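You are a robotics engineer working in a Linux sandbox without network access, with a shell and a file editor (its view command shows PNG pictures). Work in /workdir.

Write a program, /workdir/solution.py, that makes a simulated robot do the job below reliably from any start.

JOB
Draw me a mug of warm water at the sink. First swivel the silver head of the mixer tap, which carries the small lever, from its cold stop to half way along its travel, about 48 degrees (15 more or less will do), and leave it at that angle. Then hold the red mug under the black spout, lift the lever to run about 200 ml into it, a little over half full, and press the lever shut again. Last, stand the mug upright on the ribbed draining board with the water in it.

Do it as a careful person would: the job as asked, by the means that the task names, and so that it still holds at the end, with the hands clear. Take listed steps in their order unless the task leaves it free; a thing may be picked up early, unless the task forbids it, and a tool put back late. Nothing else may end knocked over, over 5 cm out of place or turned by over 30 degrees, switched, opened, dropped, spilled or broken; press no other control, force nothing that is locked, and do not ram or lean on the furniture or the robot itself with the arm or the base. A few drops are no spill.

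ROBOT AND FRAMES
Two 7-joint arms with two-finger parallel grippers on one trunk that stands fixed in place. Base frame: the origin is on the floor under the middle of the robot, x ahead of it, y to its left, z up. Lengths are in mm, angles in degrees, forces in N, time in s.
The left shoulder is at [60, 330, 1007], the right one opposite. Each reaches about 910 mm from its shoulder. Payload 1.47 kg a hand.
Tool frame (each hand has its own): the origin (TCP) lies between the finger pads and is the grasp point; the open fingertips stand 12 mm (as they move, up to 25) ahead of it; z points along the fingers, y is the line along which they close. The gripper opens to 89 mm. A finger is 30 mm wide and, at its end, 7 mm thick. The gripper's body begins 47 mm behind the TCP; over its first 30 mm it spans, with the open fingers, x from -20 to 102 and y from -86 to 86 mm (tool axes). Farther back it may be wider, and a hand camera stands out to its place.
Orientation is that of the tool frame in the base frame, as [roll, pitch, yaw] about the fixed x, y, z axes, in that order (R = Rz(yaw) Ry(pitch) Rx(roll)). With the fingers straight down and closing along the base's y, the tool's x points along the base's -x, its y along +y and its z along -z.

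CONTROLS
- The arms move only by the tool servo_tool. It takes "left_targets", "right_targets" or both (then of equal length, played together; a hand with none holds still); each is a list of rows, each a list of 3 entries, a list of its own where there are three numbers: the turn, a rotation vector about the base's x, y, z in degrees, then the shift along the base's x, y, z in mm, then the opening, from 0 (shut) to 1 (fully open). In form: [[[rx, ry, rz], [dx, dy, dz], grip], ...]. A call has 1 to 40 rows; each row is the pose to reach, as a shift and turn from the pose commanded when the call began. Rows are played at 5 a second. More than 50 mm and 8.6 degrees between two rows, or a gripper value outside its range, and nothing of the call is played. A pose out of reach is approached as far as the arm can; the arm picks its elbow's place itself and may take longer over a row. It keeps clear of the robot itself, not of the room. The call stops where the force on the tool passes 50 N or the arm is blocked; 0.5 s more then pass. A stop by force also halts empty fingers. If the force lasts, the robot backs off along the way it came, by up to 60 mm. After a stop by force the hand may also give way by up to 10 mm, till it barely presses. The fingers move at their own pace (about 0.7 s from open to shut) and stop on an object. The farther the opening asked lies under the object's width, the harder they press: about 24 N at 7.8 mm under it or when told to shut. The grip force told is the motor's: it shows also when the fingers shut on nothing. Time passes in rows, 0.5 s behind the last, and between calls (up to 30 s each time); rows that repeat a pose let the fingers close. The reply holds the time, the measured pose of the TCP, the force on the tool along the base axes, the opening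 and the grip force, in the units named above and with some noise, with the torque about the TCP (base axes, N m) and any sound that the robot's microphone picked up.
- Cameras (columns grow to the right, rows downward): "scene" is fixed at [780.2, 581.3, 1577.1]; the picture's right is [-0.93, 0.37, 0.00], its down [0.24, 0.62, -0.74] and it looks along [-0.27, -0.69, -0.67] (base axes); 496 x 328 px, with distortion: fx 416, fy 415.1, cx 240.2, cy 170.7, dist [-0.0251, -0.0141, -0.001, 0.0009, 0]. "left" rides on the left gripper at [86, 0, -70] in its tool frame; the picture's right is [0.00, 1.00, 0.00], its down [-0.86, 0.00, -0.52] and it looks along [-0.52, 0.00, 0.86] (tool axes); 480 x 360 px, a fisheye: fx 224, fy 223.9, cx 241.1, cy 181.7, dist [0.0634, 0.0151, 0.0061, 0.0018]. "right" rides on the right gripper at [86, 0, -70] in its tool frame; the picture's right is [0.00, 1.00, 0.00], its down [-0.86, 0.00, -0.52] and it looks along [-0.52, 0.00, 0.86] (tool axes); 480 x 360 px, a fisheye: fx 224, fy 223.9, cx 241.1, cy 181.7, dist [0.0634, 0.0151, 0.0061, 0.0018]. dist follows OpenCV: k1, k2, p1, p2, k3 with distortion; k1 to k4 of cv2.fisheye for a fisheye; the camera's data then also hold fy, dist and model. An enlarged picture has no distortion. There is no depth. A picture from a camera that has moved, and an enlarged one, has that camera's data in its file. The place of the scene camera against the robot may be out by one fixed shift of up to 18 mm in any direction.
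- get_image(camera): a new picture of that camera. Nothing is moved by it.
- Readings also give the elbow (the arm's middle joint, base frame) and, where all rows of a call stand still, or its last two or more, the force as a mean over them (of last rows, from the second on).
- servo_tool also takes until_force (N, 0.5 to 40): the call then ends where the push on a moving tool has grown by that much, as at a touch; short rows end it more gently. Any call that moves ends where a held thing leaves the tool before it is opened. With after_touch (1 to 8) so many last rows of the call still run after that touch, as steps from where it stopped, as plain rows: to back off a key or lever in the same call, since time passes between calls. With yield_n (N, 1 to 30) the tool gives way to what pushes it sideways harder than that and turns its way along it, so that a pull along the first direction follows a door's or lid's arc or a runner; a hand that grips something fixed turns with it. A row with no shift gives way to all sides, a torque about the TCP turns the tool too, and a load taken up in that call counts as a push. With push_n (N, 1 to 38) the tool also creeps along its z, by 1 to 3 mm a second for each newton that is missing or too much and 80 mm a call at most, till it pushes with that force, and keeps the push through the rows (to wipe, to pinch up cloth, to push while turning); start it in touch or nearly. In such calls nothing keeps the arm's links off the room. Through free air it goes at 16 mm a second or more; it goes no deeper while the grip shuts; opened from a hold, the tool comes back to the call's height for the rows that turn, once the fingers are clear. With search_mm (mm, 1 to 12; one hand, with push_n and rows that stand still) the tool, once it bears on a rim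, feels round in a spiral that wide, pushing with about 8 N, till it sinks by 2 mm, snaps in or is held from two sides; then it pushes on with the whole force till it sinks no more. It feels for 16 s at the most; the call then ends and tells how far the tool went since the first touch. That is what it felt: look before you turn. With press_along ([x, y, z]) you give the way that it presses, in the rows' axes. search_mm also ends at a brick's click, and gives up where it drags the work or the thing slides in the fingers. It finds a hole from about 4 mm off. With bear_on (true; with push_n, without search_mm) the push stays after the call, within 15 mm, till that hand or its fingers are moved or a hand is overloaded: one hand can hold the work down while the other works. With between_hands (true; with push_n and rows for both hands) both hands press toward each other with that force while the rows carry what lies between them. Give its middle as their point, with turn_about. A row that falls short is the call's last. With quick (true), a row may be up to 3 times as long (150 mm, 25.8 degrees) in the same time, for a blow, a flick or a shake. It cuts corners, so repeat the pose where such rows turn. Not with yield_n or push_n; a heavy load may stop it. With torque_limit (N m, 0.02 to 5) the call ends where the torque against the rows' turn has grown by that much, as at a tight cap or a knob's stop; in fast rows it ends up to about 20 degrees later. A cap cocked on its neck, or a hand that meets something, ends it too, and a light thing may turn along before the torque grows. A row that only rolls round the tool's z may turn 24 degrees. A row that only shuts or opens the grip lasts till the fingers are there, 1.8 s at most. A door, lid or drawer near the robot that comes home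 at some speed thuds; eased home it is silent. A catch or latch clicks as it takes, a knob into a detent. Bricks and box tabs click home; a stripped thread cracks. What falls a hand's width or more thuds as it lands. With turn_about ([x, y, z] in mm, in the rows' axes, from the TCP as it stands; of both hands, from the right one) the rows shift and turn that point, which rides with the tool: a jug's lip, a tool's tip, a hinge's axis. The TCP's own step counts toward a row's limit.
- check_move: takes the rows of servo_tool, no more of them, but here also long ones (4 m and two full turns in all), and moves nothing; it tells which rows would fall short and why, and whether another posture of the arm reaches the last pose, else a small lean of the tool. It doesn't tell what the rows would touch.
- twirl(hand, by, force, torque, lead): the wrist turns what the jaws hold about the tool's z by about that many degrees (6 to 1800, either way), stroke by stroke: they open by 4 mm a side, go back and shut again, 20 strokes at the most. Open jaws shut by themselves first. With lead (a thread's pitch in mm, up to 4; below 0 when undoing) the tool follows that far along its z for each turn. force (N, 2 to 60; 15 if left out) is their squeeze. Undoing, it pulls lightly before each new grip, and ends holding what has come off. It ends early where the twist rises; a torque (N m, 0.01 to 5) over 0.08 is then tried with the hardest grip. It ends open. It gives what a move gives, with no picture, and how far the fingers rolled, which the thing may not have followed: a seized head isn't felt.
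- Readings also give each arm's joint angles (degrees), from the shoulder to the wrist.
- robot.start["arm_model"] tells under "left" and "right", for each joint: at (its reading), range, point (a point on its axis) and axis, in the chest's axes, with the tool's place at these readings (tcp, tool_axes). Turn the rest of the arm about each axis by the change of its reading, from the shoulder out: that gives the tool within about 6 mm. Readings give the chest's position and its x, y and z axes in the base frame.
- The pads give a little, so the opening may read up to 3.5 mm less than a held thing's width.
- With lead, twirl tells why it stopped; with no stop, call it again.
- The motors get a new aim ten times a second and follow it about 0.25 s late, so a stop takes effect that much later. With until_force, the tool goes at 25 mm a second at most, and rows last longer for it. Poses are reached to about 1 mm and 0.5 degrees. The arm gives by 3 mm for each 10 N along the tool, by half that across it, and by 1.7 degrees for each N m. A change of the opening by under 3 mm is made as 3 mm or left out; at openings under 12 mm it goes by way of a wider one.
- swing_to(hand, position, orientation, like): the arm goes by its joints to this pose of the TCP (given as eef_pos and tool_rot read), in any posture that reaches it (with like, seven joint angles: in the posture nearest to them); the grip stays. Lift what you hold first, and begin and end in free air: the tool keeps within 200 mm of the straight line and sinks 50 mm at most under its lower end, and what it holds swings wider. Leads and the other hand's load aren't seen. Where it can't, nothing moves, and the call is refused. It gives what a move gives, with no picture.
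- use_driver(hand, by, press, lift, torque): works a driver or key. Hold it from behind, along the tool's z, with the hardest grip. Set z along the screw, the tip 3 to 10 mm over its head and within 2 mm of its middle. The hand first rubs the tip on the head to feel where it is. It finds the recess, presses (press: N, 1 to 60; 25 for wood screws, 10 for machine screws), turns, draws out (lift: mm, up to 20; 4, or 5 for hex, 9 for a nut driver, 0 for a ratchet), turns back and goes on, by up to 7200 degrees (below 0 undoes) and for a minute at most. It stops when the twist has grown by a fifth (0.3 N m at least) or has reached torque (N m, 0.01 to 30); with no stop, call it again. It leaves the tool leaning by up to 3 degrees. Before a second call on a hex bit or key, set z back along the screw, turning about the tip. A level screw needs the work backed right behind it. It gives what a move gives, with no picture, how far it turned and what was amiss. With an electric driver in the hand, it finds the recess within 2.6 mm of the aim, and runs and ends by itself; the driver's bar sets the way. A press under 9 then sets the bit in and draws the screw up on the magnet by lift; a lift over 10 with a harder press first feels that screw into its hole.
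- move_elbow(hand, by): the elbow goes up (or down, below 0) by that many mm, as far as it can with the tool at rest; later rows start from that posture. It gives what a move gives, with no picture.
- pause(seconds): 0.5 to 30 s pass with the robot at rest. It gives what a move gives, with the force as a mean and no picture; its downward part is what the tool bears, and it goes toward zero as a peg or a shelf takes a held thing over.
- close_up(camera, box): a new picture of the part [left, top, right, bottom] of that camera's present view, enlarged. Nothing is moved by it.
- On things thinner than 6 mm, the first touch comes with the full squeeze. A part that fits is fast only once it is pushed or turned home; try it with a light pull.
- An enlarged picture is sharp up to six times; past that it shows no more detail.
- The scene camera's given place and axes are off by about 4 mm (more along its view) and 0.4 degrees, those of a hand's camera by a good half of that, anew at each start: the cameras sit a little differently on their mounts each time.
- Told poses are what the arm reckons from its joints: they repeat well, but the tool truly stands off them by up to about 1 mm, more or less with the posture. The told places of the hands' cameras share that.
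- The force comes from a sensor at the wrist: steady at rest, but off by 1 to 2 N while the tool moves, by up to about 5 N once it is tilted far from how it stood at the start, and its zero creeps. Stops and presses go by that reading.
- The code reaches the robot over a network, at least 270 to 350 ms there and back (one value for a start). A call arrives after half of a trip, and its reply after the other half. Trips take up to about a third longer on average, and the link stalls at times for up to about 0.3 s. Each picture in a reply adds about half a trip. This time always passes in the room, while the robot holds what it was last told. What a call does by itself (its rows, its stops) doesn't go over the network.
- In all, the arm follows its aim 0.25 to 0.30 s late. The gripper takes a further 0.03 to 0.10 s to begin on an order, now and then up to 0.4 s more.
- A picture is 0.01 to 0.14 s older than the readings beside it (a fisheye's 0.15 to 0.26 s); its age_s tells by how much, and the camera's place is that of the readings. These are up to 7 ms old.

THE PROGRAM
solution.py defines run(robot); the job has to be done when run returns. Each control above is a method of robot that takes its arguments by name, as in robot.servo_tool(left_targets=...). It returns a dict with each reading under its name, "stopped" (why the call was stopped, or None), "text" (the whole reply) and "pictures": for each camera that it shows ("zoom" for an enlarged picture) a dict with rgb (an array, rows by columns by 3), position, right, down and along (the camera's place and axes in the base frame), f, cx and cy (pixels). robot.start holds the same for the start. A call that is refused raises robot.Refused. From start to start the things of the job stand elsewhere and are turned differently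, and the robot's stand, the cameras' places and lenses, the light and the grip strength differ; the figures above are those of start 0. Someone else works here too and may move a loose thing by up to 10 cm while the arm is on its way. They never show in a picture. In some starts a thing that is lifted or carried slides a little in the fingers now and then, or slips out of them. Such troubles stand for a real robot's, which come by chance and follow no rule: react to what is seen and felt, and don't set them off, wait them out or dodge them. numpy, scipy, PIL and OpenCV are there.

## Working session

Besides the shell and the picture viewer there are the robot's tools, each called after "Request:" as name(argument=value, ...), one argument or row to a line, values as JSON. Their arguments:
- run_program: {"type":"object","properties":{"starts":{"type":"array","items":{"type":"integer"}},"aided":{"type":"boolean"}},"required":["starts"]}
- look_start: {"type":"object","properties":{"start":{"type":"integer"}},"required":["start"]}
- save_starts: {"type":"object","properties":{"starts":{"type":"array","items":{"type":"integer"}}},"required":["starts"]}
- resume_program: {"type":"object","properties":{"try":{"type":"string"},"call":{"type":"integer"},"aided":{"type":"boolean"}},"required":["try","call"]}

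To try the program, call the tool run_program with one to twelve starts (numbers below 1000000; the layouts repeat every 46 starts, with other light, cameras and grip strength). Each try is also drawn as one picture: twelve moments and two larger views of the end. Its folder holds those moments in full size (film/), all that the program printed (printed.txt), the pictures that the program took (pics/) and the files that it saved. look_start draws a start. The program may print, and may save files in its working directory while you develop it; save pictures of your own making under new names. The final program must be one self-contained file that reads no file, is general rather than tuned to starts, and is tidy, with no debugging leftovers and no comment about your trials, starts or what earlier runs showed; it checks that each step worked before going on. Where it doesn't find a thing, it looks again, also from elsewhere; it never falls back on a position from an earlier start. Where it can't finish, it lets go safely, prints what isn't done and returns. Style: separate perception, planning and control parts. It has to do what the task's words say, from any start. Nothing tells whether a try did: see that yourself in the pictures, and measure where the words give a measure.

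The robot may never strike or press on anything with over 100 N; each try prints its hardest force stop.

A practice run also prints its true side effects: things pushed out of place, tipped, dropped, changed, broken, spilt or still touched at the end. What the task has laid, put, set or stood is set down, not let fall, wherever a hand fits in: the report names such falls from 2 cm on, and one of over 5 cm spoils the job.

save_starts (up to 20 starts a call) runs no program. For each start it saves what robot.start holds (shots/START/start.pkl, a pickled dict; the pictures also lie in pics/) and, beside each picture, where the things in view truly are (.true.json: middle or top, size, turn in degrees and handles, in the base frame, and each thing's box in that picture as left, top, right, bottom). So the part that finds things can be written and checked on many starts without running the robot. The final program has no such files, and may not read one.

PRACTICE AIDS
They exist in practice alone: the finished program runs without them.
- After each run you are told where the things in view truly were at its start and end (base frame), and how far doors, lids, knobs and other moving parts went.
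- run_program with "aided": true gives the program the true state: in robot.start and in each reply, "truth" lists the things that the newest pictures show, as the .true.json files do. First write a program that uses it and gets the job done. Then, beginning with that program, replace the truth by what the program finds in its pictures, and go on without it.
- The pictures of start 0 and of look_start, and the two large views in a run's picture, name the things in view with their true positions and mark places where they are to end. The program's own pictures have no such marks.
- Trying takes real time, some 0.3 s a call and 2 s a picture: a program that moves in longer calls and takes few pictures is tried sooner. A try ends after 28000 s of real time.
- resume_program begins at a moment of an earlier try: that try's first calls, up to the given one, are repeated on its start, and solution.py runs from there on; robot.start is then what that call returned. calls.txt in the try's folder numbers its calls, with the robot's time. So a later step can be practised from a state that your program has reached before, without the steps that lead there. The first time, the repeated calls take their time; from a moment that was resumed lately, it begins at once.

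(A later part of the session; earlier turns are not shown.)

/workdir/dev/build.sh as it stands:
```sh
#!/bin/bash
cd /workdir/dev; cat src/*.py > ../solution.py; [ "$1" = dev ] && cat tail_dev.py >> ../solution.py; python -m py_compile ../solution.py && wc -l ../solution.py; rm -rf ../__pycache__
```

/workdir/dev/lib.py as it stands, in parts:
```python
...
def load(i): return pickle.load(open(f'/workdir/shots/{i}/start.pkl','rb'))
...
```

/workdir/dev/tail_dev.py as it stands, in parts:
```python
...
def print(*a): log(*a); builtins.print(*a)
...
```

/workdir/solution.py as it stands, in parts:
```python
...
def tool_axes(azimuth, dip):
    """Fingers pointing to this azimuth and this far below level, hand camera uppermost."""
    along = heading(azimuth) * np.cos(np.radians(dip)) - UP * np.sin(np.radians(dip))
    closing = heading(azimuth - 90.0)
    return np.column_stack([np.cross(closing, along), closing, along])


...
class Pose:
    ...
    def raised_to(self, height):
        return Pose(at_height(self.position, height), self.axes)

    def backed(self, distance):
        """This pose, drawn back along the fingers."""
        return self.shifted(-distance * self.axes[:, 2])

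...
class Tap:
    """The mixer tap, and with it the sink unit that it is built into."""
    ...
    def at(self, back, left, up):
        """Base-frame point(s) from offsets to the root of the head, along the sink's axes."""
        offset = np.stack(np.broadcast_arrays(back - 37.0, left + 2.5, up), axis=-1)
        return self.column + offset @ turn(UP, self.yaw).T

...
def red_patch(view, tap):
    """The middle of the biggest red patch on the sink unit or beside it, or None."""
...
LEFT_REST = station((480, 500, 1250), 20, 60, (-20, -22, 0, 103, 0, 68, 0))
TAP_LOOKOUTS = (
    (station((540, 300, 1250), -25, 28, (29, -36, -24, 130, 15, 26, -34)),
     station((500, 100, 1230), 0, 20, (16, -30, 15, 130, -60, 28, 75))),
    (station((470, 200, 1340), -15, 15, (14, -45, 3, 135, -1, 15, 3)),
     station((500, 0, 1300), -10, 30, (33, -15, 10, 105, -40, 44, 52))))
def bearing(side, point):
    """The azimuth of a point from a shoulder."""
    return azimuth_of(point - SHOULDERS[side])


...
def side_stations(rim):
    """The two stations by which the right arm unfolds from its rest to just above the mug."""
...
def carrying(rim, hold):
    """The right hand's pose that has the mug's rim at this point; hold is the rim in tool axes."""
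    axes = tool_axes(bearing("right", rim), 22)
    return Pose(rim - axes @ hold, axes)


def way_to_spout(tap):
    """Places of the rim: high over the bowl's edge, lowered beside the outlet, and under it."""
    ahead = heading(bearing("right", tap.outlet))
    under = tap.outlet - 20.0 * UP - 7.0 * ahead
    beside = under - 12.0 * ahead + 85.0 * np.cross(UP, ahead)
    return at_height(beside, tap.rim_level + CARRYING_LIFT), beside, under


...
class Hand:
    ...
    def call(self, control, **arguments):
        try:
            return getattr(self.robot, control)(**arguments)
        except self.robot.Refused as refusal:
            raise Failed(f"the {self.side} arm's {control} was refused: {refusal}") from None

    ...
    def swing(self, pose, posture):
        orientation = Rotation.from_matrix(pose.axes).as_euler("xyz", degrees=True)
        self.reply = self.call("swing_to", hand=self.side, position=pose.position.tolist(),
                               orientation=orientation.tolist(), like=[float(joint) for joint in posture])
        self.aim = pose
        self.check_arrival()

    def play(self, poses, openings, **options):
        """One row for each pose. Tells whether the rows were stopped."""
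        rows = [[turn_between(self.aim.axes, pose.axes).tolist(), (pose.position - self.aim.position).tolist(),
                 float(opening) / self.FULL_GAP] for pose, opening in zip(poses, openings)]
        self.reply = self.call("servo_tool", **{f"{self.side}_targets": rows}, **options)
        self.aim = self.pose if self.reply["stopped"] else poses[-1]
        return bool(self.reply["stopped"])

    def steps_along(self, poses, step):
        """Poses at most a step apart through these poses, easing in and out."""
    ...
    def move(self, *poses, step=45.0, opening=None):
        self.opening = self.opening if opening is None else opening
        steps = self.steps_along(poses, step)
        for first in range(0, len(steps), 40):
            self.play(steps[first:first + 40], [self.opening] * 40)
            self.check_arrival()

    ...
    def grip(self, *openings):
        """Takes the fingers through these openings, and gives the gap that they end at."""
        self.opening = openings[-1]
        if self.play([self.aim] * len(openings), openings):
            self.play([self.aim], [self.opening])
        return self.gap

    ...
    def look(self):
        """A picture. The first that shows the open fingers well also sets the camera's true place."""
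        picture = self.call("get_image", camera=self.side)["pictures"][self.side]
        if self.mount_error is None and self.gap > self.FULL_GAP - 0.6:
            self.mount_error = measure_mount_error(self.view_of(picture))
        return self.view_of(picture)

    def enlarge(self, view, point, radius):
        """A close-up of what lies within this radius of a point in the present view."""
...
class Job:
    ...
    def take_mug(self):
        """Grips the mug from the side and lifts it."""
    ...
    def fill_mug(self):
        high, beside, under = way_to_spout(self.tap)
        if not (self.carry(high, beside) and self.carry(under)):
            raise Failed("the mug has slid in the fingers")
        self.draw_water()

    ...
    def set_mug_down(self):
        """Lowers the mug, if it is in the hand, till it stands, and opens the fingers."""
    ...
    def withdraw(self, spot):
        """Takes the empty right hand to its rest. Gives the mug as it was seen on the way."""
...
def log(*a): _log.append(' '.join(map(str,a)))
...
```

View /workdir/view/a.png

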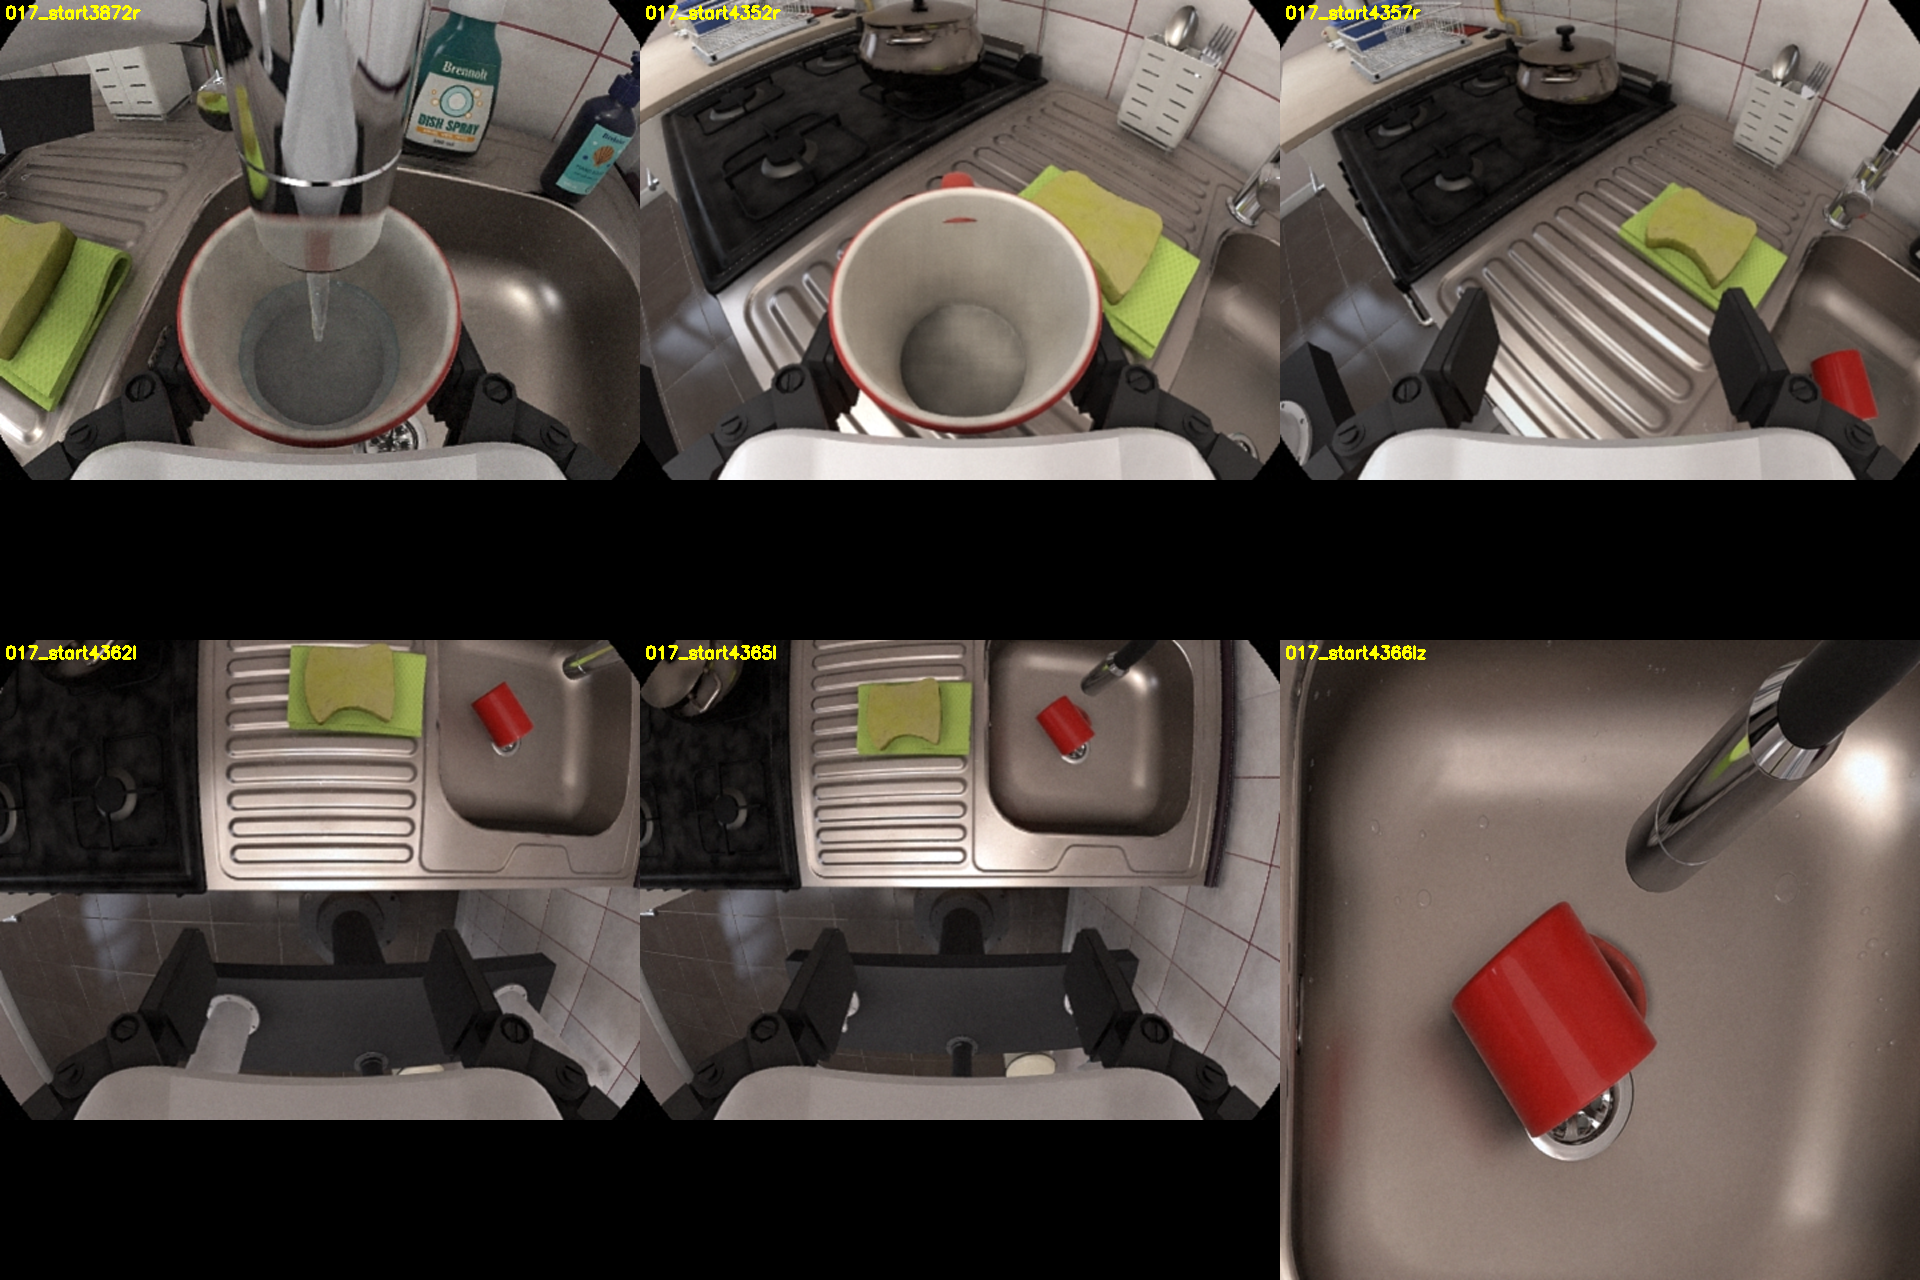

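```bash
cd /workdir/dev; sed -n 30,80p lib.py; cat sim.py; sed -n 1,60p plansim3.py; python - <<'EOF'
from lib import *
st=load(0); print(st['arm_model']['right'])
EOF
```

```text
    def ik(s,p,R,q0,n=80,margin=3):
        q=np.array(q0,float)
        for k in range(n):
            t,Rt,P,A=s.fk(q)
            e=np.r_[(p-t)/200,Rot.from_matrix(R@Rt.T).as_rotvec()]
            if np.linalg.norm(e)<1e-3: return q,0
            J=np.vstack([np.cross(A,t-P).T/200,A.T])
            dq=J.T@np.linalg.solve(J@J.T+0.003*np.eye(6),e)
            dq*=min(1,0.3/np.abs(dq).max())
            q=np.clip(q+np.degrees(dq),s.rng[:,0]+margin,s.rng[:,1]-margin)
        return q,np.linalg.norm(e)*200
def cam_from_json(fn):
    c=json.load(open(fn)); c['rgb']=cv2.imread(fn.replace('.json','.png'))[:,:,::-1].copy(); return c
def project(c,P):
    P=np.atleast_2d(P).astype(float)-np.array(c['position'])
    x,y,z=P@np.array(c['right']),P@np.array(c['down']),P@np.array(c['along'])
    m=c.get('model'); f=c['f']; fy=c.get('fy',f)
    if m=='fisheye':
        r=np.hypot(x,y)+1e-9; th=np.arctan2(r,z); k=c['dist']
        d=th*(1+k[0]*th**2+k[1]*th**4+k[2]*th**6+k[3]*th**8); u,v=x/r*d,y/r*d
    else:
        u,v=x/z,y/z
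        if m=='radial':
            k1,k2,p1,p2,k3=c['dist']; r2=u*u+v*v; g=1+k1*r2+k2*r2**2+k3*r2**3
            u,v=u*g+2*p1*u*v+p2*(r2+2*u*u),v*g+p1*(r2+2*v*v)+2*p2*u*v
    return np.c_[f*u+c['cx'],fy*v+c['cy']]
def ray(c,uv):
    uv=np.atleast_2d(uv).astype(float); f=c['f']; fy=c.get('fy',f); m=c.get('model')
    u,v=(uv[:,0]-c['cx'])/f,(uv[:,1]-c['cy'])/fy
    if m=='fisheye':
        d=np.hypot(u,v)+1e-12; th=d.copy(); k=c['dist']
        for _ in range(12): th=d/(1+k[0]*th**2+k[1]*th**4+k[2]*th**6+k[3]*th**8)
        D=np.c_[u/d*np.sin(th),v/d*np.sin(th),np.cos(th)]
    else:
        if m=='radial':
            p=cv2.undistortPoints(np.c_[u,v][:,None],np.eye(3),np.array(c['dist'],float))[:,0]; u,v=p.T
        D=np.c_[u,v,np.ones_like(u)]
    D=D@np.array([c['right'],c['down'],c['along']]); return D/np.linalg.norm(D,axis=1)[:,None]
def tri(obs):
    A=np.zeros((3,3));b=np.zeros(3)
    for c,uv in obs:
        d=ray(c,uv)[0]; M=np.eye(3)-np.outer(d,d); A+=M;b+=M@np.array(c['position'])
    p=np.linalg.solve(A,b); return p,[float(np.linalg.norm(project(c,p)[0]-uv)) for c,uv in obs]
from lib import *
np.set_printoptions(suppress=True,linewidth=200,precision=1)
def follow(A,q,p1,R1,lam=0.003,L=200,n=None,W=None,null=None):
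    q=np.array(q,float); p0,R0,_,_=A.fk(q); w=Rot.from_matrix(R1@R0.T).as_rotvec()
    n=n or int(max(np.linalg.norm(p1-p0)/8,np.degrees(np.linalg.norm(w))/2,2)); Q=[]
    for i in range(1,n+1):
        p=p0+(p1-p0)*i/n; R=rv(w*i/n)@R0
        q,e=A.ik(p,R,q,n=10,margin=0); Q.append(q)
    return np.array(Q),e
# capsules in the zero posture, relative to the shoulder: (link index, a, b, radius)
CAPS=[(1,(0,-10,0),(0,75,0),45),(1,(0,80,0),(0,80,120),42),(1,(0,80,120),(0,0,130),42),(2,(0,0,130),(0,0,270),44),(2,(0,0,270),(52,0,293),44),
      (3,(52,0,293),(52,-72,293),43),(3,(52,-72,293),(-25,-72,385),41),(3,(-25,-72,385),(-25,0,385),41),(3,(-25,0,385),(-25,0,490),42),
      (4,(-25,0,490),(-25,-65,570),36),(4,(-25,-65,570),(-25,-70,635),38),
      (5,(-25,-40,635),(-25,10,635),40),(5,(-25,0,635),(-101,0,635),40),(5,(-101,0,625),(-101,0,732),44)]
def frames(A,q):
    R=np.eye(3);t=np.zeros(3);F=[]
    for i in range(7):
        p=R@A.p[i]+t; a=R@A.ax[i]; Q=rv(a*np.radians(q[i]-A.at[i])); R=Q@R; t=Q@(t-p)+p; F.append((R,t))
    return F
def spheres(A,q,n=5):
    if not hasattr(A,'F0'): A.F0=frames(A,np.zeros(7))
    F=frames(A,q); out=[]
    for l,a,b,r in CAPS:
        P=np.linspace(a,b,n)*[1,-np.sign(A.p[0,1]),1]+A.p[0]; R0,t0=A.F0[l]; R,t=F[l]
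        out.append(np.c_[((P-t0)@R0)@R.T+t,np.full(n,r)])
    return np.vstack(out)
HAND=[(0,0,-150,39),(0,0,-120,38),(0,18,-90,33),(0,-18,-90,33),(0,26,-68,26),(0,-26,-68,26),(0,0,-68,26),(90,0,-79,19),(60,0,-103,9),(-43,10,-98,25),(-43,-10,-98,25)]
def hand_spheres(p,R,gap=89):
    S=list(HAND); y=gap/2; z=12+13*(1-(gap/89)**2)
    for s in(1,-1): S+=[(0,s*(y+4),z-12,13),(0,s*(y+7),z-35,14),(0,s*(45+32*gap/89),-45-18*gap/89,11)]
    S=np.array(S,float); return np.c_[S[:,:3]@R.T+p,S[:,3]]

def world(K):
    S=[]; c=K+[35,-2,0]; o=K+[-158,-101,0]; u=(o-c)/np.linalg.norm(o-c); r=108.5
    for z in np.arange(995,1130,10): S.append([*c[:2],z,11])
    for z in np.arange(992,1130,10): S.append([*o[:2],z,13])
    for t in np.linspace(0,np.pi,30): p=c+u*r*(1-np.cos(t)); S.append([*p[:2],1120+r*np.sin(t),11])
    return np.array(S)
def dist(S,T): return (np.linalg.norm(S[:,None,:3]-T[None,:,:3],axis=2)-S[:,None,3]-T[None,:,3]).min()
def body(A,q,gap=89):
    p,R,_,_=A.fk(q); return np.vstack([spheres(A,q),hand_spheres(p,R,gap)])
def report(A,Q,K,gap=89,other=None):
    W=world(K); r=np.full(5,999.)
    for q in Q[::2].tolist()+[Q[-1]]:
        S=body(A,np.array(q),gap); d=S[:,:3]-K
        m=(d[:,0]-S[:,3]<-250)&(d[:,0]+S[:,3]>-450)&(d[:,1]+S[:,3]>20)&(d[:,1]-S[:,3]<350)
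        r=np.minimum(r,[dist(S,W),(d[:,1]-S[:,3]+460).min(),(S[m,2]-S[m,3]-955).min() if m.any() else 999,(S[:,2]-S[:,3]-860).min(),dist(S,other) if other is not None else 999])
    return 'spout %4d wall %4d mugs %4d top %4d other %4d'%tuple(r)
from sim import *
import sys
X=np.array([1.,0,0]); Z=np.array([0,0,1.])
def rep(A,Q,K,gap,other=None):
    W=world(K); r=np.full(5,999.)
    for q in Q[::max(1,len(Q)//12)].tolist()+[Q[-1]]:
        S=body(A,np.array(q),gap); d=S[:,:3]-K
        m=(d[:,0]-S[:,3]<-255)&(d[:,0]+S[:,3]>-450)&(d[:,1]+S[:,3]>20)&(d[:,1]-S[:,3]<350)
        r=np.minimum(r,[dist(S,W),(d[:,1]-S[:,3]+460).min(),(S[m,2]-S[m,3]-955).min() if m.any() else 999,(S[:,2]-S[:,3]-860).min(),dist(S,other) if other is not None else 999])
    return r
def plane(p,s=-330): return np.degrees(np.arctan2(p[1]-s,p[0]-60))
res={}
seed=eval(sys.argv[1])
seen=set()
for i in range(46):
    st=load(i); T=truth(i); K=np.array(T['tap heat knob']['pivot']); A={'L':Arm(st,'left'),'R':Arm(st,'right')}
    key=(K[0],round(K[1]/50))
    q={'L':np.array(st['left_joint angles']),'R':np.array(st['right_joint angles'])}
    def go(h,name,p,R,seed=None,gap=89):
        o='L' if h=='R' else 'R'; p=np.array(p,float)
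        if seed is None: Q,e=follow(A[h],q[h],p,R)
        else: q1,e=A[h].ik(p,R,seed,150); Q=np.linspace(q[h],q1,25)[1:]
        q[h]=Q[-1]; res.setdefault(h+' '+name,[]).append(np.r_[rep(A[h],Q,K,gap,body(A[o],q[o])),e,q[h]])
    go('R','park',[370,-290,1300],tool_R(8,90,180),[8,-15,0,75,0,120,0])
    go('L','s1',[520,280,1230],tool_R(-20,20,180),[-5,-10,0,130,0,-10,0])
    go('L','s2',[500,100,1230],tool_R(0,20,180),seed)
    if key in seen: continue
    seen.add(key)
    C=K+[-13,0,0]; t=27; Rm=tool_R(0,t,180); R0=rv(X*np.radians(18))@Rm; R1=rv(-X*np.radians(30))@Rm
    go('L','high',C+[-200,130,200],Rm,seed,gap=64)
    go('L','view',C+[-130,50,100],Rm,gap=64)
    go('L','pre',C-Rm[:,2]*70+[0,12,0],Rm,gap=64); go('L','pre2',C-R0[:,2]*55,R0,gap=64); go('L','grip',C-R0[:,2]*17,R0,gap=64)
    go('L','turn',C-R1[:,2]*17,R1,gap=60); go('L','back0',C-R1[:,2]*50,R1,gap=60); go('L','back',C-Rm[:,2]*70+[0,12,0],Rm,gap=60); go('L','view2',C+[-130,50,100],Rm,gap=64)
    go('L','high2',C+[-200,130,200],Rm,gap=64)
    go('L','park',[480,500,1250],tool_R(20,60,180),[20,-22,0,103,0,68,0],gap=30)
    best=None
    for dy in range(120,260,5):
        B=K+[-335,dy,29]; r=np.hypot(B[0]-60,B[1]+330); c=abs(r-620)
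        if best is None or c<best[0]: best=(c,B,r)
    B=best[1]; a=plane(B); u=np.array([np.cos(np.radians(a)),np.sin(np.radians(a)),0])
    Rg=tool_R(a,22,180); G=B-30*Z-6*Rg[:,2]
    go('R','via',np.array([60,-330,1200])+u*500,tool_R(a,70,180),[a,-5,0,95,0,70,0])
    go('R','sidepre',G-Rg[:,2]*60+90*Z,Rg,[plane(B),-5,0,150,0,-35,0])
    go('R','sidepre2',G-Rg[:,2]*70,Rg)
    go('R','side',G,Rg)
    go('R','lift',G+45*Z,Rg)
    S=K+[-166,-104,0]; Rs=tool_R(plane(S)+5,22,180); u=Rs[:,2]*[1,1,0]/np.cos(np.radians(22)); V=S-u*15+np.cross(Z,u)*85
    Rv=tool_R(plane(V)+5,22,180)
    go('R','stage',V+45*Z,Rv,gap=78); go('R','stagel',V,Rv,gap=78); go('R','fill',S,Rs,gap=78)
    Rl=tool_R(-5,25,180); Gl=K+[-9,0,64]
    go('L','high3',C+[-200,130,200],Rm,seed,gap=30)
    go('L','lpre',Gl-Rl[:,2]*70+[0,10,0],Rl,gap=30); go('L','lever',Gl-Rl[:,2]*12,Rl,gap=10); go('L','leverup',Gl-Rl[:,2]*12-X*22,Rl,gap=10); go('L','lback',Gl-Rl[:,2]*70+[0,10,0],Rl,gap=30); go('L','high4',C+[-200,130,200],Rm,gap=30)
    go('L','park2',[480,500,1250],tool_R(20,60,180),[20,-22,0,103,0,68,0],gap=30)
    go('R','stage2l',V,Rv,gap=78);go('R','stage2',V+45*Z,Rv,gap=78); go('R','down',G+45*Z,Rg)
print('%-11s'%'','spout wall mugs top other | err')
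for k,v in res.items():
    v=np.array(v); print('%-11s'%k,v[:,:5].min(0).astype(int),'%.0f'%v[:,5].max(),' '.join('%d..%d'%(a,b) for a,b in zip(v[:,6:].min(0),v[:,6:].max(0))))
{'at': [61.78, -18.21, -22.06, 93.98, -6.93, 102.9, -140.82], 'range': [[-175.0, 175.0], [-116.0, 118.0], [-175.0, 175.0], [-3.0, 181.0], [-175.0, 175.0], [-95.0, 178.0], [-175.0, 175.0]], 'point': [[60.0, -330.0, 0.0], [60.0, -330.0, 0.0], [16.7, -410.7, 278.3], [55.9, -379.3, 293.5], [307.4, -186.5, 444.9], [307.4, -186.5, 444.9], [366.3, -138.5, 347.8]], 'axis': [[0.0, 0.0, 1.0], [-0.8811, 0.4729, 0.0], [-0.1478, -0.2753, 0.9499], [-0.6478, 0.7527, 0.1174], [0.7558, 0.6157, 0.2229], [-0.6316, 0.7753, -0.0002], [-0.0002, -0.0004, -1.0]], 'slides': [False, False, False, False, False, False, False], 'tcp': [366.3, -138.6, 198.1], 'tool_axes': [[-1.0, 0.0001, 0.0002], [0.0001, 1.0, -0.0004], [-0.0002, -0.0004, -1.0]]}
```

```bash
cd /workdir/dev; cat > tail_drop.py <<'EOF'

# ---- dev only: shortcut to the carry, let the mug go on the way
SHARE={57:.25,169:.35,107:.45,-6:.52,-70:.58,-34:.64,-100:.70,-169:.76,-138:.82,37:.88,74:.94,-125:1.0}
def _find_tap(self):
    T={t['name']:t for t in self.left.robot.start['truth']}
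    K=np.array(T['tap heat knob']['pivot'],float)
    self.tap=Tap(K+[37,-2.5,0],0.0,-152.8); self.head_angle=0.0
    self.share=SHARE.get(int(T['mug']['yaw']),0.7)
    self.left.swing(*TAP_LOOKOUTS[0][0]); self.left.look()
class Done(Exception): pass
def _fill(self):
    r=self.right; tap=self.tap
    steps=r.steps_along([carrying(rim,self.hold) for rim in way_to_spout(tap)],24.0)
    k=min(int(self.share*len(steps)),len(steps)-1)
    log('drop row',k,'of',len(steps),steps[k].position-tap.at(0,0,0))
    r.play(steps[:k+1],[0.0]*k+[86.0]); r.opening=89.0; self.hold=None
    r.grip(89.0)
    r.move(r.aim.backed(90.0), r.aim.backed(90.0).raised_to(1060.0))
    for back,left,up,dip in ((-330,-190,130,60),(-360,-30,150,55),(-220,-290,150,70)):
        p=tap.at(back,left,up); sw=bearing('right',p)
        r.swing(Pose(p,tool_axes(sw,dip)),(sw,-5,0,105,0,45,0))
        v=r.look(); patch=red_patch(v,tap)
        log('truth',r.robot.T['mug'])
        if patch is not None: r.enlarge(v,patch,80.0)
    rep=r.call('check_move',right_targets=[[[0,0,0],[0,0,-100],1.0],[[0,0,0],[600,0,-100],1.0]]) if 0 else r.robot.r.check_move(right_targets=[[[0,0,0],[0,0,-100],1.0],[[0,0,0],[600,0,-100],1.0]])
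    log({k:v for k,v in rep.items() if k not in('truth','pictures')})
    raise Done()
def _serve(self,mug):
    self.left.swing(*LEFT_REST)
    for pose, posture in side_stations(mug.rim): self.right.swing(pose, posture)
    try: self.take_mug()
    except Failed:
        self.set_mug_down(); self.withdraw(mug.rim); raise
    self.fill_mug()
Job.find_tap=_find_tap; Job.set_head=lambda s:None; Job.fill_mug=_fill; Job.serve_mug=_serve
EOF
./build.sh dev; cat tail_drop.py >> ../solution.py; python -m py_compile ../solution.py; rm -rf ../__pycache__
```

```text
1114 ../solution.py
```

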